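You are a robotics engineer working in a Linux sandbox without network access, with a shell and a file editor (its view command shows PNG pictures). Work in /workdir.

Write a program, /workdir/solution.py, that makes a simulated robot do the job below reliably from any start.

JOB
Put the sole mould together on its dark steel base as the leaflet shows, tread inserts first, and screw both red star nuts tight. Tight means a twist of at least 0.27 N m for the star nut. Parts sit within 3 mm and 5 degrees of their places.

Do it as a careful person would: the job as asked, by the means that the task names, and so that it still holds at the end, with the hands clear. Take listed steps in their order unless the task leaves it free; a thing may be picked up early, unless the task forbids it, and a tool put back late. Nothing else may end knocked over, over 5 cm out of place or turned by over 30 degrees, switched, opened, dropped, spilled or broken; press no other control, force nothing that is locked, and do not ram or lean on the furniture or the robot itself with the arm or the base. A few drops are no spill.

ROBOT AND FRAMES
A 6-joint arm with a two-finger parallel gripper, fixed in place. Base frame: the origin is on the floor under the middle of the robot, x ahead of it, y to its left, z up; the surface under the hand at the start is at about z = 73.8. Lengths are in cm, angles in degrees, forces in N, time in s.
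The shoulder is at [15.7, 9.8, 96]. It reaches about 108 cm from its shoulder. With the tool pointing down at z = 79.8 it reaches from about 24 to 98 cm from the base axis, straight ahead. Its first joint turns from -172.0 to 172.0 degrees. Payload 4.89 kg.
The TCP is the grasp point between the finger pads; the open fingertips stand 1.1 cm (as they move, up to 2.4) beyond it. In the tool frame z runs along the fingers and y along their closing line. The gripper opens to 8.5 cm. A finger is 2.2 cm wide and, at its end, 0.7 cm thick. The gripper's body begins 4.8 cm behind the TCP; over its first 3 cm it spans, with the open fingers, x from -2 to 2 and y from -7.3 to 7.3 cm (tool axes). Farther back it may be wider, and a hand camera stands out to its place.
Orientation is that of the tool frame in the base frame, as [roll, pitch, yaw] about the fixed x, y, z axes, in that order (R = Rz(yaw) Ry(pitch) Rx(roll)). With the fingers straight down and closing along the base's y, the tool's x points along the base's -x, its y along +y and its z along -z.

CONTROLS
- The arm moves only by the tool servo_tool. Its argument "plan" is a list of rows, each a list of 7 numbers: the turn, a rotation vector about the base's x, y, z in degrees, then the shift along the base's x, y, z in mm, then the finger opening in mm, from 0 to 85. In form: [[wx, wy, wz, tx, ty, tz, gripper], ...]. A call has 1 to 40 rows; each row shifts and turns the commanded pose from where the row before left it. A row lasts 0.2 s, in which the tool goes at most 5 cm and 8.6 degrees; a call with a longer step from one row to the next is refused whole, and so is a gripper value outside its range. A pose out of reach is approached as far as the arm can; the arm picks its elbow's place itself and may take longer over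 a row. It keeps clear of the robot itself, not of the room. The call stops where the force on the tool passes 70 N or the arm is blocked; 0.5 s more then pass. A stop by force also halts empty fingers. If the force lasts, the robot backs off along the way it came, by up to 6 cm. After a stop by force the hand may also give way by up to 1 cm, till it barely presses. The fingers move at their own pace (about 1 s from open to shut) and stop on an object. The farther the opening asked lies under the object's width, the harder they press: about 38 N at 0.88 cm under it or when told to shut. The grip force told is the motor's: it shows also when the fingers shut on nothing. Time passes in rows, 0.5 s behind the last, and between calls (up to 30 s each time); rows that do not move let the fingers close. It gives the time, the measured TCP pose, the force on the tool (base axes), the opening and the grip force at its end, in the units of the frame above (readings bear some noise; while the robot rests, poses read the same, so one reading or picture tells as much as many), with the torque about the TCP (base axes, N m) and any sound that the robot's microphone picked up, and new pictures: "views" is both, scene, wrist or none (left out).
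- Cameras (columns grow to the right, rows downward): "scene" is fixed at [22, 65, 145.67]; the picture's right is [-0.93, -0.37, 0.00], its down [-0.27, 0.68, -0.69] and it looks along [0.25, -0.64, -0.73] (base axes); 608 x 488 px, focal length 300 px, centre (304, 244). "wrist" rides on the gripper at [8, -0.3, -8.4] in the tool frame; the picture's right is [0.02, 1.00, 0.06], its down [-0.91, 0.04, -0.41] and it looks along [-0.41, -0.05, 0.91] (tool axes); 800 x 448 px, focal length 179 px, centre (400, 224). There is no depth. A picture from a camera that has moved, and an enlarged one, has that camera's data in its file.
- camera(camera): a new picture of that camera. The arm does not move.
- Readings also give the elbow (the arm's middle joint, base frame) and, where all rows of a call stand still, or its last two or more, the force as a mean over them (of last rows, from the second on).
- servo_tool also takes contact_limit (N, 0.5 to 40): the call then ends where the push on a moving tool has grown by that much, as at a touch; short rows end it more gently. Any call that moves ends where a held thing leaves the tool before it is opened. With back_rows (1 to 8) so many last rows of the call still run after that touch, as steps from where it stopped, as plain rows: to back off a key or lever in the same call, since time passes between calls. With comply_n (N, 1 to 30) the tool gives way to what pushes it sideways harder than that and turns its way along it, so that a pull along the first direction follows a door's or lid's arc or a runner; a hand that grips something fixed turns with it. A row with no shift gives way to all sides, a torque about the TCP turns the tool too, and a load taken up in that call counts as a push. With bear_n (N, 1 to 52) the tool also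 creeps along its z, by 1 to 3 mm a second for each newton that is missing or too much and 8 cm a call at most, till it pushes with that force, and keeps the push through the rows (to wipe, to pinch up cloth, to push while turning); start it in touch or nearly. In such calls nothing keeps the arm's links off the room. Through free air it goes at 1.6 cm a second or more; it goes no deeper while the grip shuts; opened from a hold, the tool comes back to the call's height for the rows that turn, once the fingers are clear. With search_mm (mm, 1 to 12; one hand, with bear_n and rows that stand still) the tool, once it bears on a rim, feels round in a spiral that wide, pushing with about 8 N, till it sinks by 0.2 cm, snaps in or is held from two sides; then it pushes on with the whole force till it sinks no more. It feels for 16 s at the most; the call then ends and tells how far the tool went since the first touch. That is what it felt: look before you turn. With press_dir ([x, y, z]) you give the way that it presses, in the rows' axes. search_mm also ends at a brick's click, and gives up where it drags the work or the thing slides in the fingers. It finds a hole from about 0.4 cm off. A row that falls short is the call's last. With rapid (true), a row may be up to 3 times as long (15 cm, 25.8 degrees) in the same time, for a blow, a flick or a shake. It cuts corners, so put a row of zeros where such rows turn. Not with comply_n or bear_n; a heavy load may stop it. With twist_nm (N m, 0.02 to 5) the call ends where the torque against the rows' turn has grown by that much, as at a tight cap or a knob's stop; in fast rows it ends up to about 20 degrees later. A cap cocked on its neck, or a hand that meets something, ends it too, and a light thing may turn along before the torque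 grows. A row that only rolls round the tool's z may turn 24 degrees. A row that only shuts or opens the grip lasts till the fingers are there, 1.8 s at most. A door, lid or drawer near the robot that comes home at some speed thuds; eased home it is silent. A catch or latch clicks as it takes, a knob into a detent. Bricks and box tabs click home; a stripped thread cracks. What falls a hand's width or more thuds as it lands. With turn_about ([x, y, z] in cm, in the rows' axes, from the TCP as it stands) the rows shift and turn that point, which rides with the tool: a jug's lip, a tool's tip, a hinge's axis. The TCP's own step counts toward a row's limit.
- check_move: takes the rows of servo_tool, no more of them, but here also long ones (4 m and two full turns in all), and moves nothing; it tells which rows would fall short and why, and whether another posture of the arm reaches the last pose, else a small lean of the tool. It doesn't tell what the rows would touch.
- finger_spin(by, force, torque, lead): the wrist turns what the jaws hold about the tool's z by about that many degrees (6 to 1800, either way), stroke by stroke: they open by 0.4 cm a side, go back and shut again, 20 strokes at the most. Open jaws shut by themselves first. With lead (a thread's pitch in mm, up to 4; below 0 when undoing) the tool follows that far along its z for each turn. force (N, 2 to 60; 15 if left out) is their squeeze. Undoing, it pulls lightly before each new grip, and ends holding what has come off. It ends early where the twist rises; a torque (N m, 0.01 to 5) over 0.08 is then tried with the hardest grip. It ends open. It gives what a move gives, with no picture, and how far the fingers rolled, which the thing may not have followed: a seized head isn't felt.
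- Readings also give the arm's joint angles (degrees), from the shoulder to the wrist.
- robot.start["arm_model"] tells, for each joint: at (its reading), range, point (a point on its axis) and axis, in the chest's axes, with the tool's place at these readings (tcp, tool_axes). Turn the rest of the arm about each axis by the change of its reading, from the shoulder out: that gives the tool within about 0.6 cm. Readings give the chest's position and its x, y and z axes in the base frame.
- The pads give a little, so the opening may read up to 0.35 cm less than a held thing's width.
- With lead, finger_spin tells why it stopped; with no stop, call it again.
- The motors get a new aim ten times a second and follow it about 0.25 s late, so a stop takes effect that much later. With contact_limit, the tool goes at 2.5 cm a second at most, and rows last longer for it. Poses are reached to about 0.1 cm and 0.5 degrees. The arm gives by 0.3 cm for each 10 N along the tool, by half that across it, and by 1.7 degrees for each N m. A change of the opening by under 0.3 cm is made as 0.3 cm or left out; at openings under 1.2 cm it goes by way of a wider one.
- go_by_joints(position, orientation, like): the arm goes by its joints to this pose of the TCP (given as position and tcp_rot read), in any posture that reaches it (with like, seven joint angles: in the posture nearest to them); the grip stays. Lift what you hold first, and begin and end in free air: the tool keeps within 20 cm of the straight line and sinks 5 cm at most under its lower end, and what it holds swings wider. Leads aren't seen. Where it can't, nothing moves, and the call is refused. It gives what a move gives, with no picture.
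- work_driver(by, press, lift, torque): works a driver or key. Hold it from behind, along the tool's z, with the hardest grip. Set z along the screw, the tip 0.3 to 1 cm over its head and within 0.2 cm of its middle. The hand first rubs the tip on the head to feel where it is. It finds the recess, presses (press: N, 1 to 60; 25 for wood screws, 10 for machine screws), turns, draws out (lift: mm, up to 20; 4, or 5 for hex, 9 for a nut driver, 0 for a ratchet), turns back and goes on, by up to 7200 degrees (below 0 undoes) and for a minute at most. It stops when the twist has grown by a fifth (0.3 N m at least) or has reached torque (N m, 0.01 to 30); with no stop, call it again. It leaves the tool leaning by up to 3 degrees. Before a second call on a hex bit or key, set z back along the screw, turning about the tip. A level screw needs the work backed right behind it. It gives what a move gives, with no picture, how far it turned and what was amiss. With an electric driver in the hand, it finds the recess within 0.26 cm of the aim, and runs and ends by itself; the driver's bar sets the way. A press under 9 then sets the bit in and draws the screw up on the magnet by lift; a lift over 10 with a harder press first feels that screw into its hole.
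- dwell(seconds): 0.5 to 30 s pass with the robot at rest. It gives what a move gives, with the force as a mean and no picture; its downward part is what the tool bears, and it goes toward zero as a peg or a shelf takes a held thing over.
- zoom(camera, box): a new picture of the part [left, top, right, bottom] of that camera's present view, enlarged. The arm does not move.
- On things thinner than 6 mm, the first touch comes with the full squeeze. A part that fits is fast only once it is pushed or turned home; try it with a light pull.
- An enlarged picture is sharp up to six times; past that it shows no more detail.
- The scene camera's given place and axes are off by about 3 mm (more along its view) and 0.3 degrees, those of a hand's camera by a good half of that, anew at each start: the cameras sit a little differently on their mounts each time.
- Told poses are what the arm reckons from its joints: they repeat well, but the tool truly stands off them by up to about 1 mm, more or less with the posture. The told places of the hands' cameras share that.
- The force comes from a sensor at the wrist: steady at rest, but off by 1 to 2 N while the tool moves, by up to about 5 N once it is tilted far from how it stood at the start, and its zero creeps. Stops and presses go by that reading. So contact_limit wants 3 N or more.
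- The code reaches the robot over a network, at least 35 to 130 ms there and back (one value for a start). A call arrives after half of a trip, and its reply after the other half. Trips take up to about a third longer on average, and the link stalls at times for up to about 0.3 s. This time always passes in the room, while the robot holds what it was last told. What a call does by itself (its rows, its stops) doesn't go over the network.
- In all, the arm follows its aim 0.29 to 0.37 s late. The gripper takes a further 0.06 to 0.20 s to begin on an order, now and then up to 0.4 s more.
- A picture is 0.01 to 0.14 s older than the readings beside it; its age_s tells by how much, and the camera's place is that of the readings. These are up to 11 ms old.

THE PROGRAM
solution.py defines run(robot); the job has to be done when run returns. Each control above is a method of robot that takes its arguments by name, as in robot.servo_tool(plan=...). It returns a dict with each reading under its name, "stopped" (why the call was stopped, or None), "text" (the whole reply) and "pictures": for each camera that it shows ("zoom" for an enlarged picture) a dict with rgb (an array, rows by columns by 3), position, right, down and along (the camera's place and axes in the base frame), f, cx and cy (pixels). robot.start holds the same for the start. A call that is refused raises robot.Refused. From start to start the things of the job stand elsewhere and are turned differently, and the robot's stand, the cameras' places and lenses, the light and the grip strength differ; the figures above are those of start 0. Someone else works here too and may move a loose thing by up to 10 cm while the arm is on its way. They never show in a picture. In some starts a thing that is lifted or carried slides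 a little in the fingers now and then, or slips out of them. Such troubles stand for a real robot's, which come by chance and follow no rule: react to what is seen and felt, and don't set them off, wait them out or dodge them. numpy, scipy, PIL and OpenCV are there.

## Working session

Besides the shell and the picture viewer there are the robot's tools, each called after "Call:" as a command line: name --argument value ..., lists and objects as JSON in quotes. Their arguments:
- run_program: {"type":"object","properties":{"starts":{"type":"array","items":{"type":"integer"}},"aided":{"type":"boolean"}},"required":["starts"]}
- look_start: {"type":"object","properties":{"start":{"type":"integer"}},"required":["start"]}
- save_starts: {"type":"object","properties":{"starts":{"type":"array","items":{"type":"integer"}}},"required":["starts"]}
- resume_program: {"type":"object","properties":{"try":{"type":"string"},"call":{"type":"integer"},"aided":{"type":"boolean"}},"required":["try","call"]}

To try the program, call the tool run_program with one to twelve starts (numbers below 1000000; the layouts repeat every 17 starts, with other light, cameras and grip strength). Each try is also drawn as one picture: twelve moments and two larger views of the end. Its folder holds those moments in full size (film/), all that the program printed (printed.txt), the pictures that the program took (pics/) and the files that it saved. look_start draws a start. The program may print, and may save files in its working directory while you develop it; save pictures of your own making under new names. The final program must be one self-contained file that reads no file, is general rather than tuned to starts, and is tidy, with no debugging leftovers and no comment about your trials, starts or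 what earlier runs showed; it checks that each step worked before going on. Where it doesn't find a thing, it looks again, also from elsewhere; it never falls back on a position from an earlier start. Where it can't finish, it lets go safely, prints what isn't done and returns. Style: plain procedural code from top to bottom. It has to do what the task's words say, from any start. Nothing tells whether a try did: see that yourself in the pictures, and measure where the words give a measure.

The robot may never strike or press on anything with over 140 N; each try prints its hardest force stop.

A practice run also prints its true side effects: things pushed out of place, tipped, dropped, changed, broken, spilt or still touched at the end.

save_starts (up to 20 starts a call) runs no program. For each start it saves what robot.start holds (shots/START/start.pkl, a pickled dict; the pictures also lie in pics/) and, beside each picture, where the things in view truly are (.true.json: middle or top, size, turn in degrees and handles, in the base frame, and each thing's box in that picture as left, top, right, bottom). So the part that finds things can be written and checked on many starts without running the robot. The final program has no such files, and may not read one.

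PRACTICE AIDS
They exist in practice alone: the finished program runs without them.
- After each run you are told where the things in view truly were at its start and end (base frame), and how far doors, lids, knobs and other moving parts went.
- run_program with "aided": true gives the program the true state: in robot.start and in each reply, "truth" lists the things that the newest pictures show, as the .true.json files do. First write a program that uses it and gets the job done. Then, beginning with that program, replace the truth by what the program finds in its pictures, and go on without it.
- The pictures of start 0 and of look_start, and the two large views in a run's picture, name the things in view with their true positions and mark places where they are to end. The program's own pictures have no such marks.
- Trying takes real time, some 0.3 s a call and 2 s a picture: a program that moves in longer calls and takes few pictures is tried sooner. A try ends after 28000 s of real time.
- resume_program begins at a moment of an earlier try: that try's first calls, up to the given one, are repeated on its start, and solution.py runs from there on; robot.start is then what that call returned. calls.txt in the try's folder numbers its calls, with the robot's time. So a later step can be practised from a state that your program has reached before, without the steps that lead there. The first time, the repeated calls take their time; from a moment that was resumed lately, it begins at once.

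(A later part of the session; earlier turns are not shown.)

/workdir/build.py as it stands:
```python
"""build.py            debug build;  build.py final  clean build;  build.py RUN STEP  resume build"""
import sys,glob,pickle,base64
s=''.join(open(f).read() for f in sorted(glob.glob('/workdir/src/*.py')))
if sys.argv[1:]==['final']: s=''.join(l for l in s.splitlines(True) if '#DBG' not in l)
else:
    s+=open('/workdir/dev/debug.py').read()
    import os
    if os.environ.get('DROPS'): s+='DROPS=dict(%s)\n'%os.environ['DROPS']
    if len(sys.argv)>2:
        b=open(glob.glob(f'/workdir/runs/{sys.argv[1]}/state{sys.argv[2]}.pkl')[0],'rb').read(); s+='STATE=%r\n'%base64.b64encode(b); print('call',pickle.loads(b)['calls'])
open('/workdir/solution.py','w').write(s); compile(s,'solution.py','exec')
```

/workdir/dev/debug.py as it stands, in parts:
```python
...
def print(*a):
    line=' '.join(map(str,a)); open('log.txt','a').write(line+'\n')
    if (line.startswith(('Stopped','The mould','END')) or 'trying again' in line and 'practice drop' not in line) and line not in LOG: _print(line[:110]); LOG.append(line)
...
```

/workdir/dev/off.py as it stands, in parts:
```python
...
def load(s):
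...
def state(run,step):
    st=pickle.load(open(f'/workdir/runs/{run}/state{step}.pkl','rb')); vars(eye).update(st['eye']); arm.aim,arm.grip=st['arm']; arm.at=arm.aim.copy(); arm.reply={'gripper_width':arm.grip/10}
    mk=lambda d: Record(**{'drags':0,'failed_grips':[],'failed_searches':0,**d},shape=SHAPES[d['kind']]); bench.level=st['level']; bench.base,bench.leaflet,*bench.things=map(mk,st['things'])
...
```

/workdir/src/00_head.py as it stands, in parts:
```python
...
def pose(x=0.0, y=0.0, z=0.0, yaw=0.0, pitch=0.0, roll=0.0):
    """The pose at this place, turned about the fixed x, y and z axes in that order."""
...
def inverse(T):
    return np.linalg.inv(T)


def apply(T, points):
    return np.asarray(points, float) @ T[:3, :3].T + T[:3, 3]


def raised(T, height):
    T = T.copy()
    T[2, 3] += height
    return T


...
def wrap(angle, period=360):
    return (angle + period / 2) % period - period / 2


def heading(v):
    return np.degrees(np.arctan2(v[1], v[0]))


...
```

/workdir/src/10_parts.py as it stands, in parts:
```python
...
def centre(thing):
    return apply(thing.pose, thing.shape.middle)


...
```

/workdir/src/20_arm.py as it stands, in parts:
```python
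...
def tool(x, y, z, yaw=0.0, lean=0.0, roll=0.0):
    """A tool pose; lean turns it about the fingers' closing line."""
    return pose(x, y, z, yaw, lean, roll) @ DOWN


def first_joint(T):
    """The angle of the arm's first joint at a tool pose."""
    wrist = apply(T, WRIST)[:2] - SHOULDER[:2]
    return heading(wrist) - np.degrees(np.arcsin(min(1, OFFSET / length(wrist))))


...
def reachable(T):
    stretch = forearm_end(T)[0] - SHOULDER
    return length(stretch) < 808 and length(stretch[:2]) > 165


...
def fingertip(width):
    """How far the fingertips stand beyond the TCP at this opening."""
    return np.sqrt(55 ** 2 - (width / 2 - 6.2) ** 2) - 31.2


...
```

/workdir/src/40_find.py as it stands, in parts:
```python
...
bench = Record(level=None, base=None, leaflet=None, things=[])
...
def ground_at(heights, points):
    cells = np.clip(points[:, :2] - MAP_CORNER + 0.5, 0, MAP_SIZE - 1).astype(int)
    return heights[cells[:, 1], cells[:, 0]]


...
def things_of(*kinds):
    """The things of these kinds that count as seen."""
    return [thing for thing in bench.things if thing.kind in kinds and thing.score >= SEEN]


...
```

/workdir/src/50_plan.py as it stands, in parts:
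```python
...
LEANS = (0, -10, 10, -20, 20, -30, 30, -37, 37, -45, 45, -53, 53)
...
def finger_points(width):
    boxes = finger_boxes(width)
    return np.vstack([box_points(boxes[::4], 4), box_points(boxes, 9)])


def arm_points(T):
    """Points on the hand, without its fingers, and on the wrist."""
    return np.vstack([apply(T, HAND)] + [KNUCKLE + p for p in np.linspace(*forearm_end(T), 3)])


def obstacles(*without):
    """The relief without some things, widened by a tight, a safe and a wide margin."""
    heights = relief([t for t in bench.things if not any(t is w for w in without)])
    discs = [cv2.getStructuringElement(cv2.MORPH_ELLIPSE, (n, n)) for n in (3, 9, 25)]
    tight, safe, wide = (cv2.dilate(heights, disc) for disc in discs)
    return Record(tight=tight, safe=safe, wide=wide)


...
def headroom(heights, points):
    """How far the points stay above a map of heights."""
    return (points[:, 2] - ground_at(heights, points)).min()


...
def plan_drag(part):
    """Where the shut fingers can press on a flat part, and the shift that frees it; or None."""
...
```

```bash
cd /workdir && grep -E '^[a-z]|DROP|gripped' runs/034_start76/log.txt | sed -E 's/ +/ /g; s/calls //' | cut -c1-170 | sed -n '12,110p'
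```

```text
toe insert: it could not be lifted; trying again
toe insert t 250.8 133 at [462.2 -48.96 743.19] tilt 0 cost 7.6 pick [455.26 -48.91 759.09 -5.4 -0. -0. ] gaps 6 3 put [560.99 3.62 782.78 -87.48 0. -0. ] depth 8
 gripped 58.8 of 57.3 45.6 [0.0, 0.3, 1.7]
size slug t 288.0 157 at [ 864.35 -259.19 744.77] tilt 0 cost 5.1 pick [ 864.35 -259.19 767.54 -29.96 -0. -0. ] gaps 6 6 put [558.5 47.55 791.55 -12.48 0. 0. ] depth 9
 gripped 16.0 of 16.0 39.1 [0.0, 0.4, 0.7]
 DROP 7 of 20
size slug: the arm was stopped on its way: practice drop; trying again
size slug t 364.9 197 at [ 688.57 -360.32 746.11] tilt 90 cost 20.3 pick [ 675.25 -367. 765.89 26.61 -37. 0. ] gaps 6 6 put [ 639.49 -263.6 759.68 -66.08 53. -0. ] depth 
 gripped 15.6 of 16.0 35.9 [-0.9, 0.7, -0.6]
size slug t 399.3 215 at [ 631.02 -246.32 744.77] tilt 0 cost 5.1 pick [ 631.02 -246.32 767.54 -35.72 -0. 0. ] gaps 6 6 put [558.5 47.55 791.55 -12.48 0. 0. ] depth 9
size slug: it is no longer where it was; trying again
size slug t 404.4 218 at [ 631.01 -246.06 744.59] tilt 180 cost 20.1 pick [ 617.7 -246.06 765.58 -0.01 -37. -0. ] gaps 6 6 put [ 640.1 -264.64 759.53 -65.69 53. -0. ] dep
 gripped 15.6 of 16.0 43.1 [-1.0, -0.1, -0.7]
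size slug t 444.3 239 at [ 630.15 -245.41 746.49] tilt 90 cost 20.0 pick [ 624.13 -231.77 766.27 -66.19 -37. 0. ] gaps 6 6 put [ 639.82 -263.45 759.68 -65.03 53. -0. ] de
 gripped 15.6 of 16.0 36.3 [0.4, -1.5, 0.4]
size slug t 474.9 255 at [ 632.01 -246.49 744.77] tilt 0 cost 5.1 pick [ 632.01 -246.49 767.54 -35.7 0. -0. ] gaps 6 6 put [558.5 47.55 791.55 -12.48 0. 0. ] depth 9
 gripped 16.0 of 16.0 41.7 [-0.3, -0.3, 0.8]
guide pin t 509.6 277 at [687.62 403.25 768.09] tilt 0 cost 2.2 pick [687.62 403.25 795.64 17.62 -0. 0. ] gaps 6 6 put [599.2 123.42 798.08 2.52 -0. 0. ] depth 18
 gripped 12.0 of 12.0 36.5 [-0.4, -0.1, 0.7]
guide pin t 541.1 296 at [ 764. -184.48 768.46] tilt 0 cost 2.2 pick [ 764. -184.48 796.01 -27.88 -0. 0. ] gaps 6 6 put [605.36 -16.45 798.08 -12.48 0. -0. ] depth 18
 gripped 12.0 of 12.0 42.4 [-0.3, -0.4, 0.6]
 DROP 7 of 10
guide pin: the arm was stopped on its way: practice drop; trying again
guide pin: there is no room to grip it; trying again
guide pin t 654.2 334 at [771.11 13.52 744.72] tilt 90 cost 23.0 pick [757.15 11.52 761.01 3.06 -10. 0. ] gaps 6 6 put [505.22 327.83 765.7 22.47 27.01 0. ] depth 0
 gripped 50.1 of 50.0 39.7 [-0.4, -0.7, 0.0]
guide pin t 684.7 349 at [ 766.13 -234.37 768.37] tilt 0 cost 2.1 pick [ 766.13 -234.37 795.92 -27.7 0. 0. ] gaps 6 6 put [605.36 -16.45 798.08 -12.48 0. 0. ] depth 18
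 gripped 12.0 of 12.0 39.7 [0.1, -1.0, 0.0]
 DROP 9 of 11
guide pin: the arm was stopped on its way: practice drop; trying again
guide pin t 732.0 370 at [606.93 -19. 768.83] tilt 90 cost 17.0 pick [606.58 -17.13 788.58 -16.9 -0. -4.75] gaps 6 6 put [ 629.12 -244.59 763.91 -20.69 -4.77 -0. ] depth 
 gripped 32.0 of 42.1 0.0 [0.1, -1.0, 0.0]
guide pin: the fingers did not close on it; trying again
guide pin t 783.1 387 at [605.44 -18.15 767.91] tilt 90 cost 18.0 pick [606.31 -18.34 787.64 -9.47 -0. -0. ] gaps 6 6 put [ 631.27 -246.16 763.96 -50.69 -1.49 1.49] depth
 gripped 32.0 of 42.1 0.1 [-0.4, -0.1, 0.0]
guide pin: the fingers did not close on it; trying again
guide pin t 839.7 404 at [606.84 -18.52 768.1 ] tilt 90 cost 17.9 pick [608.17 -19.96 788.46 -47.27 45. -0. ] gaps 6 6 put [ 632.55 -247.36 764.57 -33.26 44.95 3.44] dept
 gripped 11.6 of 12.0 38.3 [0.1, -0.5, 1.4]
guide pin t 886.7 425 at [ 631.8 -245.69 744.18] tilt 90 cost 18.5 pick [ 612.4 -231.76 767.59 -35.68 -37. -0. ] gaps 6 6 put [623.07 -31.76 794.41 -40.85 53. 0. ] depth 
 gripped 11.6 of 12.0 37.3 [-0.2, -1.6, -0.9]
guide pin t 928.4 449 at [508.38 330.49 743.8 ] tilt 90 cost 19.7 pick [501.06 353.3 767.13 116.02 36.84 6.26] gaps 6 6 put [490.6 130.5 794.41 -27.48 -53. 0. ] depth 18
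 gripped 12.0 of 12.0 35.4 [1.0, -2.0, 0.5]
guide pin: it could not be lifted; trying again
guide pin t 978.3 469 at [506.92 334.29 744.32] tilt 90 cost 17.4 pick [515.57 311.98 765.69 -75.06 36.91 -4.74] gaps 6 6 put [490.37 124.17 794.41 -12.48 -53. 0. ] depth
 gripped 12.0 of 12.0 38.4 [-0.4, -0.2, 1.1]
guide pin t 1019.7 488 at [685.51 453.16 768.1 ] tilt 0 cost 2.2 pick [685.51 453.16 795.65 32.44 -0. 0. ] gaps 6 6 put [517.44 -20.32 798.08 -12.48 -0. 0. ] depth 18
 gripped 12.0 of 12.0 43.5 [-0.1, -0.8, -0.3]
drag orange wall t 1063.9 516 [644.97 387.79 745.57] [644.97 387.79 776.02 24. -0. 0. ] [-68.94 -12.16 0. ]
orange wall t 1099.5 533 at [578.92 371.92 745.18] tilt 0 cost 6.1 pick [585.26 382.88 766.03 70.96 -0. 0. ] gaps 6 6 put [597.08 68.28 790.12 92.52 0.02 0.01] depth 32
 gripped 33.5 of 32.9 44.7 [-0.6, -0.6, -0.4]
green wall t 1135.6 553 at [ 550.99 -155.04 744.42] tilt 0 cost 6.0 pick [ 549.47 -159.81 765.53 17.43 -0. 0. ] gaps 6 6 put [517.19 53.74 790.39 -87.48 -0. -0.01] depth 
 gripped 30.8 of 29.8 45.2 [0.1, -0.5, -0.2]
top plate t 1188.0 584 at [ 501.52 -382.15 742.21] tilt 0 cost 3.3 pick [ 501.53 -382.15 770.44 -93.56 -0. 0. ] gaps 6 6 put [558.32 51.55 808.51 -87.48 0. 0.01] depth 26
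 gripped 27.9 of 28.2 43.8 [0.5, 0.2, 1.2]
vent pin t 1238.7 612 at [741.94 327.41 751.82] tilt 0 cost 3.7 pick [741.94 327.41 770.11 15.03 -0. 0. ] gaps 6 6 put [556.03 103.5 808.57 -72.48 0. -0. ] depth 8
 gripped 14.0 of 13.9 36.8 [-0.3, -0.6, -0.1]
vent pin t 1284.8 639 at [ 802.11 -249.66 752.06] tilt 0 cost 3.8 pick [ 802.11 -249.66 770.35 -0.02 -0. -0. ] gaps 6 6 put [560.61 -0.4 808.57 -72.48 0. -0. ] depth 8
 gripped 13.6 of 13.9 39.2 [-0.5, -0.9, -0.6]
sprue bush t 1324.4 664 at [463. 494.7 764.68] tilt 0 cost 3.2 pick [463. 494.7 783.18 45.31 -0. 0. ] gaps 6 6 put [558.32 51.55 824.28 -12.48 0. -0. ] depth 21
 gripped 24.1 of 23.9 38.4 [-0.8, -0.6, 0.3]
sprue bush: it could not be lifted; trying again
sprue bush t 1357.1 683 at [462.68 494.39 764.67] tilt 0 cost 3.2 pick [462.68 494.39 783.17 44.79 -0. 0. ] gaps 6 6 put [558.32 51.55 824.28 -12.48 0. 0. ] depth 21
 gripped 24.1 of 23.9 38.6 [-1.5, -0.8, 0.1]
 DROP 15 of 18
sprue bush: the arm was stopped on its way: practice drop; trying again
sprue bush t 1406.9 704 at [522.7 108.65 797.87] tilt 74 cost 16.2 pick [ 518.26 96.69 817. -101.11 19.91 5.76] gaps 6 6 put [543.77 54.96 823.25 -12.48 -53.93 0. ] depth
 gripped 24.1 of 23.9 38.9 [-1.8, -0.3, 0.0]
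collar t 1455.7 724 at [458.75 87.1 742.88] tilt 0 cost 3.9 pick [458.75 87.1 763.12 0.18 -0. 0. ] gaps 6 6 put [553.44 162.44 809.03 2.52 0. -0. ] depth 18
 gripped 25.6 of 27.9 44.1 [-0.9, -0.5, -0.3]
collar t 1492.9 748 at [465.57 445.06 743.04] tilt 0 cost 3.9 pick [465.57 445.06 763.29 29.74 -0. 0. ] gaps 6 6 put [563.21 -59.34 809.03 -27.48 0. 0. ] depth 18
 gripped 27.6 of 27.9 37.9 [-0.5, -0.6, 0.4]
 DROP 20 of 20
collar: the arm was stopped on its way: practice drop; trying again
star nut t 1539.1 774 at [670.25 247.26 752.21] tilt 0 cost 3.1 pick [670.25 247.26 768.7 42.02 -0. 0. ] gaps 6 6 put [553.44 162.43 824.76 2.52 0. 0. ] depth 9
 gripped 36.4 of 36.3 40.7 [-0.7, -0.7, 0.1]
 DROP 7 of 9
star nut: the arm was stopped on its way: practice drop; trying again
star nut t 1635.2 820 at [343.91 92.82 752.74] tilt 0 cost 2.8 pick [343.91 92.82 769.23 -14.05 -0. 0. ] gaps 6 6 put [553.44 162.44 824.76 2.52 -0. -0. ] depth 9
 gripped 36.4 of 36.3 43.4 [-1.8, -0.3, 0.7]
 DROP 10 of 10
star nut: the arm was stopped on its way: practice drop; trying again
star nut t 1700.3 846 at [409.63 -37.89 756.06] tilt 90 cost 6.8 pick [409.63 -37.89 778.13 -23.44 -0. 0. ] gaps 6 6 put [ 570.94 -227.8 778.5 -37.94 0. -1.26] depth 0
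 gripped 39.6 of 39.8 37.6 [-0.7, -0.5, -0.1]
star nut t 1746.5 861 at [446.25 437.64 753.07] tilt 0 cost 2.9 pick [446.25 437.64 769.56 18.59 -0. 0. ] gaps 6 6 put [553.44 162.45 824.76 2.52 -0. -0. ] depth 9
 gripped 36.4 of 36.3 42.1 [-0.6, -0.5, 0.0]
star nut t 1938.0 892 at [ 570.38 -228.54 756.04] tilt 90 cost 21.1 pick [ 581.13 -236.92 766.31 -37.92 53. 0. ] gaps 6 6 put [ 562.66 -221.72 766.9 -38.98 -37. -0. ] dep
 gripped 40.0 of 39.8 38.5 [-0.4, -0.9, 2.9]
star nut t 1983.7 908 at [ 569.37 -228.13 753.27] tilt 0 cost 3.2 pick [ 569.37 -228.13 769.76 -8.79 -0. -0. ] gaps 6 6 put [563.21 -59.34 824.76 2.52 0. 0. ] depth 9
 gripped 36.4 of 36.3 40.1 [-1.3, -1.0, 0.9]
star nut: it could not be lifted; trying again
star nut t 2014.2 927 at [ 576.26 -232.52 752.85] tilt 0 cost 3.2 pick [ 576.26 -232.51 769.33 -12.86 -0. -0. ] gaps 6 6 put [563.21 -59.34 824.76 2.52 0. 0. ] depth 9
 gripped 36.4 of 36.3 41.2 [-1.1, -0.9, 1.1]
star nut: the arm was stopped on its way: stopped in row 9: the held thing left the tool; the commanded pose is now the measured one; trying again
star nut t 2058.3 947 at [ 508.68 -205.12 744.46] tilt 180 cost 20.2 pick [ 504.56 -202.14 764.5 -35.89 -37. -0. ] gaps 6 6 put [ 586.45 -240.5 761.52 -37.94 53. -0. ] de
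 gripped 39.6 of 39.8 37.9 [-1.2, -2.2, 0.6]
star nut t 2100.3 968 at [ 570.35 -228. 755.95] tilt 90 cost 19.4 pick [ 561.77 -221.34 770.38 -37.81 -37. 0. ] gaps 6 6 put [ 582.11 -236.94 764.15 -37.39 53. -0. ] dept
 gripped 39.6 of 39.8 37.7 [-0.7, -1.5, 0.4]
star nut t 2132.1 984 at [ 570.45 -228.64 753.27] tilt 0 cost 3.2 pick [ 570.45 -228.64 769.76 -67.69 -0. 0. ] gaps 6 6 put [563.21 -59.34 824.76 2.52 0. 0. ] depth 9
 gripped 36.4 of 36.3 41.2 [-1.4, -0.8, 1.0]
```

```bash
cd /workdir && head -3 runs/034_start79/calls.txt | cut -c1-200; grep -n -iE 'stop' runs/034_start79/calls.txt | cut -c1-220 | head -20; grep -n -E '!!|dragged|touched|search|^drag' runs/034_start79/log.txt | cut -c1-260
```

```text
1 3.3 s servo_tool
2 3.4 s zoom
3 9.2 s servo_tool
55:   !! stopped 137 practice drop
97:   !! stopped 222 practice drop
139:   !! stopped 304 practice drop
243:   !! stopped 482 practice drop
287:   !! stopped 568 practice drop
311:   !! stopped 614 practice drop
354:   !! stopped 687 practice drop
```

```bash
cd /workdir && cat runs/034_start79/printed.txt | cut -c1-300; grep -n -E 'down \[|at pick|lifted|gripped' runs/034_start79/log.txt | python -c "
import sys,re
for l in sys.stdin:
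    m=re.findall(r'\[(-?[\d.]+), (-?[\d.]+), (-?[\d.]+)\]',l)
    if m and (max(abs(float(x)) for x in m[0])>4 or 'stopped' in l): print(l[:200].rstrip())
"; sed -n 28,45p runs/034_start79/log.txt | cut -c1-200; grep -c 'the force on the tool' runs/03[0-4]*/log.txt | grep -v ':0'
```

```text
toe insert: the fingers did not close on it; trying again
Stopped: a star nut was not found. Not done: star nut, tightening the nuts.
END calls 762 real 1050 cpu 241 MB 278
213:  lifted 27.9 [-0.4, 0.3, -13.5] [-0.01, -0.07, -0.01]
216:  down [551.7  94.5] -0.2 [-0.1, 0.2, -12.9] [-0.03, -0.04, -0.01] None 779.9
230:  down [545.3 145.9] -0.3 [-0.6, 0.2, 0.0] [0.01, -0.09, -0.01] stopped in row 6: the force on the tool  821.9
255:  down [ 607.6 -165.2] 0.4 [-0.8, -0.2, 0.3] [0.07, -0.1, -0.01] stopped in row 6: the force on the tool  917.6
== step 2 calls 82 real 164 cpu 34 MB 267
toe insert t 157.4 calls 82 at [432.88 626.01 745.63] tilt 0 cost 7.7 pick [426.39 623.54 761.54  15.87   0.     0.  ] gaps 6 3 put [557.35  46.68 785.   -83.5    0.    -0.  ] depth 8
  close look 0.98 [-0.62 -0.22  0.55] [ 0.   -0.    0.03]
  at pick [-0.49  0.15 -0.41] [-0.1  -0.02  0.11] [0.2, 0.1, 0.3]
  gripped 47.1 of 57.3 0.1 [0.2, 0.2, 0.4]
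toe insert: the fingers did not close on it; trying again
  scan c95 [432.26 625.8 ] r 151
  scan c99 [402.96 550.17] r 66
  examine [(86, 0, 0.0), (86, 0, 0.0), (30, 0, -0.4)]
toe insert t 185.2 calls 99 at [402.96 549.97 745.1 ] tilt 0 cost 7.7 pick [396.47 547.49 761.01  15.98  -0.     0.  ] gaps 6 3 put [557.35  46.68 785.   -83.5   -0.    -0.  ] depth 8
  close look 0.98 [-0.19 -0.41  0.16] [ 0.   -0.    0.07]
  at pick [ 0.17  0.08 -0.24] [ 0.18 -0.26  0.05] [0.1, 0.3, -0.6]
  gripped 58.9 of 57.3 30.7 [-0.2, 0.8, 0.0]
  lifted 58.9 [0.0, -0.2, -2.2] [0.03, 0.02, -0.01]
  hold 0.93 [ 0.04 -0.13 -0.21] [-0.01  1.18  0.13] 58.9
  over [557.42  47.15] [ 0.28  0.25 10.12] [-0.06  0.28 -0.04] drop 0 [-0.4, 0.7, -1.5] 213.2
  down [557.5  47.2] 0.9 [-0.1, 0.4, 0.7] [0.02, -0.04, 0.0] None 215.4
  after 1.0 [-0.08  0.54  0.  ] [-0.   -0.   -0.16]
runs/030_start57/log.txt:2
runs/030_start58/log.txt:2
runs/030_start59/log.txt:2
runs/030_start60/log.txt:4
runs/030_start61/log.txt:6
runs/030_start62/log.txt:2
runs/031_start58/log.txt:2
runs/031_start59/log.txt:3
runs/031_start63/log.txt:5
runs/031_start64/log.txt:3
runs/031_start65/log.txt:3
runs/031_start66/log.txt:3
runs/032_start67/log.txt:2
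runs/032_start68/log.txt:5
runs/032_start69/log.txt:4
runs/032_start70/log.txt:3
runs/032_start71/log.txt:4
runs/032_start72/log.txt:4
runs/033_start73/log.txt:2
runs/033_start74/log.txt:3
runs/033_start75/log.txt:2
runs/033_start76/log.txt:2
runs/033_start77/log.txt:7
runs/033_start78/log.txt:1
runs/034_start74/log.txt:2
runs/034_start76/log.txt:5
runs/034_start79/log.txt:2
runs/034_start80/log.txt:7
runs/034_start81/log.txt:3
runs/034_start82/log.txt:5
```

```bash
cd /workdir && python build.py final && grep -nE 'DBG|pickle|open\(|truth|start [0-9]' solution.py; awk 'length>100' solution.py; grep -n 'print(' solution.py; grep -nE '#' solution.py | grep -v -- '-----' | cut -c1-130; md5sum solution.py
```

```text
1696:            print(f"{kind}: {trouble}; trying again")
1800:        print("The mould is assembled and both star nuts are tight.")
1804:        print(f"Stopped: {trouble}. Not done: {', '.join(parts + undone)}.")
169:# Hue, its tolerance, and the least and greatest saturation.
216:# The places of the parts on the base, in the order of the leaflet's steps.
269:SHOULDER = np.array([60, 0, 960])    # where the first two joints' axes meet
270:WRIST = np.array([0, 0, -242])       # where the last two meet, in the tool frame
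271:OFFSET = 134                         # how far the wrist stands out of the arm's plane
272:DOWN = pose(pitch=180)               # fingers straight down, camera on the robot's side
403:RESTING = (5, 5, 1.0, 0.1, 0.1, 5)    # how far each coordinate of a fitted pose may stray
405:GLARE = 243                           # brightness from which colours are washed out
406:MARGIN = 160                          # room round a plan for the largest pattern
526:    peak &= slope - ndimage.grey_opening(slope, (1, 13)) > 2.5 * view.grain    # not a soft shadow
661:RAISED_FLOORS = [12, 24, 36, 46]    # heights at which a part may lie on other things
662:FAINT = 0.3    # the least score of a match that is worth a closer look
663:SEEN = 0.45    # the least score of a thing that counts as seen
664:CLEAR = 0.7    # below this score, a part is looked at again before it is gripped
665:SURE = 0.8     # below this score, a better match is still looked for
914:        loss += 0.25    # in a single view, a hole may pass for a round part
949:    least = SURE if thing.kind == "size slug" else SEEN    # its hole alone looks much like the slug
1147:        for turn in np.arange(-67.5, 68, 22.5):    # from end to end, or cornerwise
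1188:        return None    # it is first stood on the table, to see that its number is on top
1406:    if kind == "size slug":    # it also fits into its hole sideways
1468:PITCH = 1.5      # of the studs' thread
1469:TORQUE = 0.42    # N m; a star nut is tight from 0.27 on
1470:DRAGS = 3        # how often a part is slid along before an awkward grip is accepted
1492:    part.failed_grips.append(way.pick)    # until the part has been put down
1586:            return    # far enough in to drop home once it is let go
1801:    except Exception as trouble:    # whatever went wrong, the hand still has to let go
fb7aeb1d67f7ba1bff087fcab518afaf  solution.py
```

Call:
run_program --starts '[83,84,85,86,87,88]'

```text
start 83: the program ran to its end; ended at 1248 s after 564 calls; force stops 0; side effects: none; picture: runs/035_start83/film.png
truly, at the start (base frame, cm): toe tread insert middle [68.6, 36.1, 74.8], turned -152.0 degrees; waist tread insert middle [79.4, 45.1, 74.8], turned 164.0 degrees; heel tread insert middle [91.3, -38.8, 74.8], turned 58.0 degrees; copper size slug middle [54.6, -17.3, 75.0], turned -173.0 degrees; green dotted mould wall middle [75.2, 15.9, 75.0], turned -74.0 degrees; orange dotted mould wall middle [77.4, -41.5, 75.0], turned -88.0 degrees; mould top plate middle [56.6, -48.3, 75.5], turned -54.0 degrees; guide pin middle [83.0, 30.9, 77.2], turned 177.0 degrees; vent pin middle [68.4, 18.5, 75.0], turned 118.0 degrees; sprue bush middle [71.1, 30.4, 75.9], turned -9.0 degrees; clamp collar middle [77.5, -17.5, 74.8], turned -137.0 degrees; guide pin middle [84.8, -33.3, 77.2], turned 177.0 degrees; guide pin middle [84.6, -38.3, 77.2], turned 177.0 degrees; vent pin middle [62.9, -26.3, 75.3], turned 150.0 degrees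; clamp collar middle [75.1, -6.2, 74.8], turned -33.0 degrees; star nut middle [60.8, 15.5, 75.4], turned 17.0 degrees
truly, at the end (base frame, cm): green dotted mould wall middle [63.8, -7.6, 77.4], turned -93.0 degrees; orange dotted mould wall middle [69.5, -8.0, 77.4], turned -93.0 degrees; mould top plate middle [66.5, -7.9, 79.3], turned -92.0 degrees; guide pin middle [62.5, -0.6, 77.4], turned 146.0 degrees; guide pin middle [71.3, -1.0, 77.4], turned 147.0 degrees; vent pin middle [66.8, -2.6, 79.1], turned -134.0 degrees; sprue bush middle [66.6, -7.8, 80.0], turned 40.0 degrees; clamp collar middle [66.0, -18.9, 79.4], turned -146.0 degrees; guide pin middle [70.7, -15.0, 77.4], turned 177.0 degrees; guide pin middle [61.8, -14.6, 77.4], turned 177.0 degrees; vent pin middle [66.3, -13.0, 79.1], turned 102.0 degrees; star nut middle [67.1, 3.3, 80.9], turned 121.0 degrees; star nut middle [66.0, -18.9, 80.9], turned 164.0 degrees; mould leaflet middle [93.3, -8.6, 87.6], turned -90.0 degrees
sprue bush: the arm was stopped on its way: stopped in row 10: the held thing left the tool; the commanded pose is now the measured one; trying again
The mould is assembled and both star nuts are tight.

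start 84: the program ran to its end; ended at 1216 s after 525 calls; force stops 0; side effects: none; picture: runs/035_start84/film.png
truly, at the start (base frame, cm): toe tread insert middle [43.0, 47.9, 73.9], turned 58.0 degrees; waist tread insert middle [67.0, -4.1, 73.9], turned -135.0 degrees; heel tread insert middle [57.4, 46.6, 73.9], turned 59.0 degrees; green dotted mould wall middle [54.6, 34.3, 74.1], turned 3.0 degrees; orange dotted mould wall middle [66.2, -33.5, 74.1], turned -91.0 degrees; mould top plate middle [45.5, -42.9, 74.6], turned -157.0 degrees; guide pin middle [70.9, 35.0, 76.3], turned 179.0 degrees; guide pin middle [70.8, 30.0, 76.3], turned 179.0 degrees; sprue bush middle [45.2, 19.2, 75.0], turned -95.0 degrees; clamp collar middle [44.6, 1.2, 73.9], turned 29.0 degrees; guide pin middle [75.0, -29.1, 76.3], turned 179.0 degrees; guide pin middle [74.9, -34.0, 76.3], turned 179.0 degrees; vent pin middle [71.2, -20.3, 74.4], turned 164.0 degrees; clamp collar middle [46.7, -22.1, 73.9], turned 63.0 degrees; star nut middle [81.6, 41.7, 74.5], turned -87.0 degrees; star nut middle [88.5, -35.5, 74.5], turned -73.0 degrees
truly, at the end (base frame, cm): green dotted mould wall middle [53.0, -4.1, 76.5], turned -91.0 degrees; orange dotted mould wall middle [58.7, -4.2, 76.5], turned -91.0 degrees; mould top plate middle [55.7, -4.2, 78.4], turned 89.0 degrees; guide pin middle [51.5, 2.8, 76.5], turned 148.0 degrees; guide pin middle [60.3, 2.7, 76.5], turned 148.0 degrees; vent pin middle [55.8, 1.1, 78.2], turned 77.0 degrees; sprue bush middle [55.7, -4.1, 79.1], turned -125.0 degrees; guide pin middle [60.1, -11.3, 76.5], turned 149.0 degrees; guide pin middle [51.3, -11.2, 76.5], turned 179.0 degrees; vent pin middle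 [55.6, -9.3, 78.2], turned 91.0 degrees; clamp collar middle [55.6, -15.3, 78.5], turned 80.0 degrees; star nut middle [56.0, 6.8, 80.0], turned -2.0 degrees; star nut middle [55.7, -15.4, 80.0], turned 48.0 degrees; mould leaflet middle [84.2, -2.3, 86.7], turned -91.0 degrees
size slug: it is no longer where it was; trying again
The mould is assembled and both star nuts are tight.

start 85: the program ran to its end; ended at 448 s after 147 calls; force stops 0; side effects: none; picture: runs/035_start85/film.png
truly, at the start (base frame, cm): toe tread insert middle [72.8, 40.5, 74.2], turned -149.0 degrees; waist tread insert middle [55.5, 34.2, 74.2], turned -34.0 degrees; heel tread insert middle [93.9, 25.7, 74.2], turned 10.0 degrees; copper size slug middle [55.4, -8.9, 74.4], turned 26.0 degrees; green dotted mould wall middle [67.2, 22.8, 74.5], turned -115.0 degrees; orange dotted mould wall middle [71.4, -46.2, 74.5], turned 67.0 degrees; mould top plate middle [53.5, -35.8, 75.0], turned 167.0 degrees; guide pin middle [82.7, 34.2, 76.7], turned 174.0 degrees; guide pin middle [82.2, 29.2, 76.7], turned 174.0 degrees; vent pin middle [88.0, 30.6, 74.8], turned -90.0 degrees; sprue bush middle [92.6, 39.8, 75.4], turned -55.0 degrees; clamp collar middle [49.0, 0.8, 74.2], turned 75.0 degrees; guide pin middle [81.2, -30.0, 76.7], turned 174.0 degrees; guide pin middle [80.7, -34.9, 76.7], turned 174.0 degrees; clamp collar middle [90.0, 35.9, 74.2], turned -80.0 degrees; star nut middle [74.4, 10.5, 74.8], turned 82.0 degrees
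truly, at the end (base frame, cm): toe tread insert middle [72.8, 40.5, 74.2], turned -149.0 degrees; heel tread insert middle [103.2, 25.2, 74.2], turned 23.0 degrees; green dotted mould wall middle [67.2, 22.8, 74.5], turned -115.0 degrees; orange dotted mould wall middle [71.4, -46.2, 74.5], turned 67.0 degrees; mould top plate middle [53.5, -35.8, 75.0], turned 167.0 degrees; guide pin middle [82.7, 34.2, 76.7], turned 174.0 degrees; guide pin middle [82.2, 29.2, 76.7], turned 174.0 degrees; vent pin middle [88.0, 30.6, 74.8], turned -90.0 degrees; sprue bush middle [92.6, 39.8, 75.4], turned -55.0 degrees; clamp collar middle [49.0, 0.8, 74.2], turned 75.0 degrees; clamp collar middle [90.0, 35.9, 74.2], turned -80.0 degrees; star nut middle [74.4, 10.5, 74.8], turned 82.0 degrees; mould leaflet middle [90.3, -1.3, 87.0], turned -98.0 degrees
heel insert: there is no room to grip it; trying again
heel insert: there is no room to grip it; trying again
heel insert: there is no room to grip it; trying again
heel insert: there is no room to grip it; trying again
heel insert: there is no room to grip it; trying again
heel insert: there is no room to grip it; trying again
heel insert: there is no room to grip it; trying again
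heel insert: there is no room to grip it; trying again
heel insert: there is no room to grip it; trying again
Stopped: the heel insert could not be put in its seat. Not done: heel insert, toe insert, size slug, guide pin, orange wall, green wall, top plate, vent pin, sprue bush, collar, star nut, tightening the nuts.

start 86: the program ran to its end; ended at 1359 s after 597 calls; force stops 0; side effects: none; picture: runs/035_start86/film.png
truly, at the start (base frame, cm): toe tread insert middle [63.2, 42.6, 74.3], turned -3.0 degrees; waist tread insert middle [34.8, 1.1, 74.3], turned -81.0 degrees; heel tread insert middle [34.9, -6.0, 74.3], turned -172.0 degrees; copper size slug middle [41.7, 34.7, 74.5], turned -145.0 degrees; green dotted mould wall middle [62.6, -40.3, 74.5], turned -97.0 degrees; orange dotted mould wall middle [64.6, 19.7, 74.5], turned -89.0 degrees; mould top plate middle [39.5, -32.0, 75.0], turned -4.0 degrees; guide pin middle [70.4, 29.8, 76.7], turned -177.0 degrees; guide pin middle [70.6, 24.8, 76.7], turned -177.0 degrees; vent pin middle [58.2, 22.7, 74.8], turned 54.0 degrees; sprue bush middle [55.4, 17.7, 75.4], turned 127.0 degrees; clamp collar middle [70.2, -10.8, 74.3], turned 156.0 degrees; guide pin middle [78.1, -33.9, 76.7], turned -177.0 degrees; guide pin middle [78.4, -38.9, 76.7], turned -177.0 degrees; vent pin middle [74.7, -33.2, 74.8], turned 119.0 degrees; clamp collar middle [79.1, 31.9, 74.3], turned -63.0 degrees
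truly, at the end (base frame, cm): green dotted mould wall middle [54.7, -10.3, 76.9], turned -87.0 degrees; orange dotted mould wall middle [60.5, -10.1, 76.9], turned -87.0 degrees; mould top plate middle [57.5, -10.3, 78.8], turned -87.0 degrees; guide pin middle [52.9, -3.5, 76.9], turned 138.0 degrees; guide pin middle [61.7, -3.1, 76.9], turned 168.0 degrees; vent pin middle [57.3, -5.0, 78.6], turned -35.0 degrees; sprue bush middle [57.5, -10.2, 79.5], turned 124.0 degrees; guide pin middle [62.3, -17.1, 76.9], turned 168.0 degrees; guide pin middle [53.5, -17.4, 76.9], turned -177.0 degrees; vent pin middle [57.7, -15.4, 78.6], turned 47.0 degrees; clamp collar middle [58.1, -21.4, 78.9], turned -110.0 degrees; star nut middle [58.1, -21.4, 80.4], turned 165.0 degrees; star nut middle [57.1, 0.8, 80.4], turned -115.0 degrees; mould leaflet middle [87.7, -8.3, 87.1], turned -91.0 degrees
orange wall: it could not be lifted; trying again
top plate: the arm was stopped on its way: stopped in row 3: the held thing left the tool; the commanded pose is now the measured one; trying again
collar: the arm was stopped on its way: stopped in row 8: the held thing left the tool; the commanded pose is now the measured one; trying again
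The mould is assembled and both star nuts are tight.

start 87: the program ran to its end; ended at 1272 s after 576 calls; force stops 0; side effects: none; picture: runs/035_start87/film.png
truly, at the start (base frame, cm): toe tread insert middle [35.7, 2.2, 74.9], turned 77.0 degrees; waist tread insert middle [34.9, -12.6, 74.9], turned 132.0 degrees; heel tread insert middle [77.2, 27.9, 74.9], turned 148.0 degrees; copper size slug middle [69.4, -34.7, 75.1], turned 62.0 degrees; green dotted mould wall middle [72.9, -62.2, 75.1], turned 166.0 degrees; orange dotted mould wall middle [68.7, -12.8, 75.1], turned -98.0 degrees; mould top plate middle [42.2, -50.3, 75.6], turned 180.0 degrees; guide pin middle [69.6, 23.4, 77.3], turned 179.0 degrees; guide pin middle [69.5, 18.4, 77.3], turned 179.0 degrees; sprue bush middle [58.0, 31.2, 76.0], turned 26.0 degrees; clamp collar middle [59.1, -31.9, 74.9], turned -82.0 degrees; guide pin middle [73.5, -40.6, 77.3], turned 179.0 degrees; guide pin middle [73.5, -45.6, 77.3], turned 179.0 degrees; vent pin middle [66.6, -32.1, 75.4], turned 23.0 degrees; clamp collar middle [63.5, 27.9, 74.9], turned 24.0 degrees; star nut middle [48.8, 11.9, 75.5], turned 1.0 degrees
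truly, at the end (base frame, cm): green dotted mould wall middle [51.7, -15.7, 77.5], turned -91.0 degrees; orange dotted mould wall middle [57.3, -15.8, 77.5], turned -91.0 degrees; mould top plate middle [54.4, -15.8, 79.4], turned 89.0 degrees; guide pin middle [50.2, -8.8, 77.5], turned 134.0 degrees; guide pin middle [59.0, -8.9, 77.5], turned 149.0 degrees; vent pin middle [54.3, -20.9, 79.2], turned 33.0 degrees; sprue bush middle [54.4, -15.7, 80.1], turned -45.0 degrees; clamp collar middle [54.7, -4.6, 79.5], turned -39.0 degrees; guide pin middle [58.8, -22.9, 77.5], turned -166.0 degrees; guide pin middle [50.0, -22.7, 77.5], turned 180.0 degrees; vent pin middle [54.5, -10.6, 79.2], turned -9.0 degrees; clamp collar middle [54.4, -26.9, 79.5], turned -36.0 degrees; star nut middle [54.6, -4.7, 80.9], turned 113.0 degrees; star nut middle [54.3, -26.9, 81.0], turned 36.0 degrees; mould leaflet middle [86.6, -19.2, 87.7], turned -91.0 degrees
size slug: it is no longer where it was; trying again
The mould is assembled and both star nuts are tight.

start 88: the program ran to its end; ended at 1269 s after 560 calls; force stops 0; side effects: none; picture: runs/035_start88/film.png
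truly, at the start (base frame, cm): toe tread insert middle [72.4, 42.3, 75.3], turned -23.0 degrees; waist tread insert middle [88.9, 28.5, 75.3], turned 77.0 degrees; heel tread insert middle [46.1, 38.9, 75.3], turned 36.0 degrees; copper size slug middle [68.6, -15.6, 75.5], turned -53.0 degrees; green dotted mould wall middle [61.7, -35.1, 75.5], turned 111.0 degrees; orange dotted mould wall middle [57.7, 24.0, 75.5], turned -76.0 degrees; mould top plate middle [38.1, -34.7, 76.0], turned -114.0 degrees; guide pin middle [71.6, 32.5, 77.7], turned 179.0 degrees; guide pin middle [71.5, 27.5, 77.7], turned 179.0 degrees; vent pin middle [66.7, 35.4, 75.8], turned -73.0 degrees; sprue bush middle [66.5, -3.6, 76.4], turned 55.0 degrees; clamp collar middle [49.8, 29.7, 75.3], turned 109.0 degrees; guide pin middle [75.6, -31.6, 77.7], turned 179.0 degrees; guide pin middle [75.5, -36.6, 77.7], turned 179.0 degrees; vent pin middle [66.4, -47.9, 75.8], turned -100.0 degrees; clamp collar middle [47.2, 4.2, 75.3], turned -15.0 degrees
truly, at the end (base frame, cm): green dotted mould wall middle [53.6, -6.7, 77.9], turned -91.0 degrees; orange dotted mould wall middle [59.3, -6.8, 77.9], turned -91.0 degrees; mould top plate middle [56.5, -6.7, 79.8], turned -91.0 degrees; guide pin middle [52.1, 0.3, 77.9], turned 149.0 degrees; guide pin middle [61.0, 0.2, 77.9], turned 149.0 degrees; vent pin middle [56.5, -1.5, 79.6], turned -152.0 degrees; sprue bush middle [56.4, -6.7, 80.5], turned 55.0 degrees; clamp collar middle [56.3, -17.9, 79.9], turned 65.0 degrees; guide pin middle [60.8, -13.8, 77.9], turned 179.0 degrees; guide pin middle [52.0, -13.7, 77.9], turned 179.0 degrees; vent pin middle [56.4, -11.9, 79.6], turned -153.0 degrees; star nut middle [56.3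, -17.9, 81.4], turned 151.0 degrees; star nut middle [56.6, 4.3, 81.4], turned -37.0 degrees; mould leaflet middle [87.3, 1.2, 88.1], turned -94.0 degrees
The mould is assembled and both star nuts are tight.
```

View /workdir/runs/035_start85/film.png

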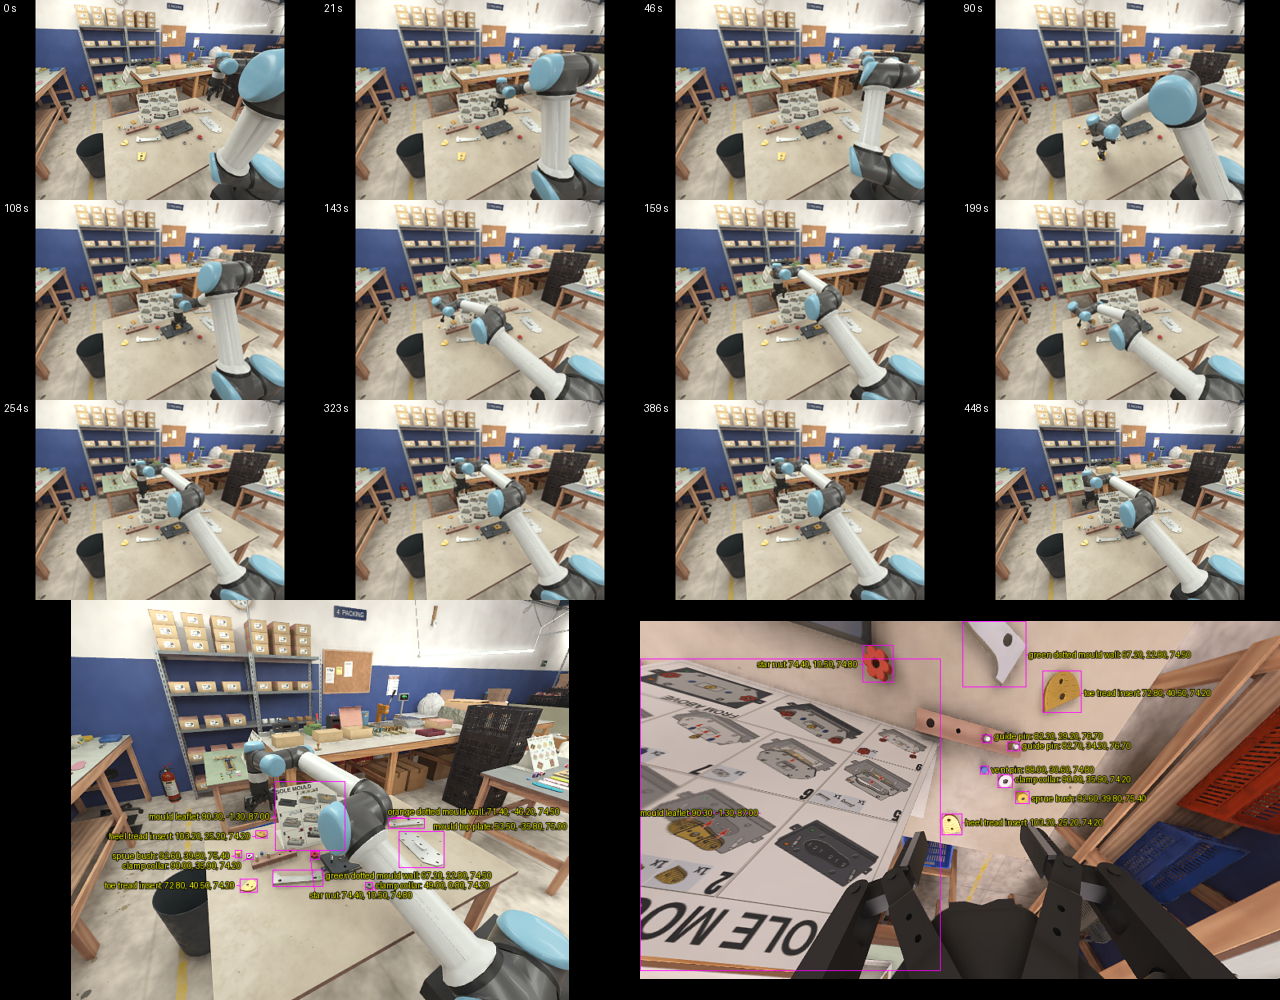

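```bash
cd /workdir; ls runs/035_start85/pics | tail -8; ls runs/032_start68/state[0-9]*.pkl | head -4
```

```text
170_zoom.json
170_zoom.png
172_zoom.json
172_zoom.png
174_zoom.json
174_zoom.png
177_zoom.json
177_zoom.png
runs/032_start68/state0.pkl
runs/032_start68/state1.pkl
runs/032_start68/state10.pkl
runs/032_start68/state11.pkl
```

```bash
cd /workdir/dev && cat > t50.py <<'E'
from off import *
state('032_start68',1)
P=things_of('heel insert')[0]; print(centre(P),heading(P.pose[:,0]))
c=centre(P); P.pose=pose(*c+(93,-5,0),13)@pose(*-c)@P.pose
print(apply(bench.leaflet.pose,[(-210,0,0),(-210,300,0),(210,0,0),(210,300,0)]),bench.level)
t0=time.time(); print(plan_drag(P),time.time()-t0)
room=obstacles(P); top=centre(P)+(0,0,4.6)
R=[]
for lean,yaw in product(LEANS,range(0,360,8)):
    T=tool(*top,yaw,lean)@pose(11*np.sign(lean),0,-fingertip(0))
    if reachable(T) and reachable(raised(T,30)):
        pts=arm_points(T); h=pts[:,2]-ground_at(room.wide,pts); bad=apply(inverse(T),pts[h<3])
        R.append((len(bad),lean,yaw,round(abs(wrap(heading(T[:, 1]) - 90 - first_joint(T)))),round(headroom(room.tight,apply(T,finger_points(0)))),bad.round().tolist()[:5]))
for r in sorted(R)[:10]: print(r)
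E
python t50.py; nproc; python - <<'E'
import json,glob
for s in (0,1,2,5):
    for f in glob.glob(f'/workdir/shots/{s}/pics/*scene.true.json'):
        print(s,[(t['name'],t.get('centre'),t.get('size')) for t in json.load(open(f))['things'] if 'table' in t['name'] or 'bench' in t['name']])
E
```

```text
[942.52 257.93 742.29] 9.808738807415065
[[ 837.88  209.45  742.62]
 [ 986.44  188.7  1002.42]
 [ 779.77 -206.51  742.62]
 [ 928.33 -227.26 1002.42]] 737.6173141955359
None 0.16514992713928223
(4, -45, 328, 46, 9, [[112.0, -32.0, -87.0], [-0.0, -166.0, -98.0], [8.0, -147.0, -106.0], [17.0, -128.0, -115.0]])
(5, 45, 152, 138, 9, [[7.0, 73.0, -48.0], [20.0, 73.0, -48.0], [-10.0, 172.0, -104.0], [-18.0, 152.0, -112.0], [-25.0, 132.0, -119.0]])
(5, 53, 152, 137, 9, [[-32.0, 166.0, -94.0], [-14.0, 166.0, -107.0], [-38.0, 146.0, -102.0], [-20.0, 146.0, -115.0], [-44.0, 126.0, -110.0]])
(7, 37, 152, 140, 9, [[7.0, 73.0, -63.0], [7.0, 73.0, -48.0], [20.0, 73.0, -78.0], [20.0, 73.0, -63.0], [20.0, 73.0, -48.0]])
(10, -45, 336, 37, 9, [[-20.0, -73.0, -78.0], [-20.0, -73.0, -63.0], [-20.0, -73.0, -48.0], [-7.0, -73.0, -63.0], [-7.0, -73.0, -48.0]])
(11, -37, 336, 36, 9, [[-20.0, -73.0, -78.0], [-20.0, -73.0, -63.0], [-20.0, -73.0, -48.0], [-7.0, -73.0, -78.0], [-7.0, -73.0, -63.0]])
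(12, -37, 352, 17, 9, [[-20.0, -73.0, -78.0], [-20.0, -73.0, -63.0], [-20.0, -73.0, -48.0], [-7.0, -73.0, -78.0], [-7.0, -73.0, -63.0]])
(12, 45, 168, 157, 9, [[-20.0, 73.0, -78.0], [-20.0, 73.0, -63.0], [-20.0, 73.0, -48.0], [-7.0, 73.0, -78.0], [-7.0, 73.0, -63.0]])
(13, -37, 344, 27, 9, [[-20.0, -73.0, -78.0], [-20.0, -73.0, -63.0], [-20.0, -73.0, -48.0], [-7.0, -73.0, -78.0], [-7.0, -73.0, -63.0]])
(13, 37, 160, 149, 9, [[-20.0, 73.0, -78.0], [-20.0, 73.0, -63.0], [-20.0, 73.0, -48.0], [-7.0, 73.0, -78.0], [-7.0, 73.0, -63.0]])
2
0 []
1 []
2 []
5 []
```

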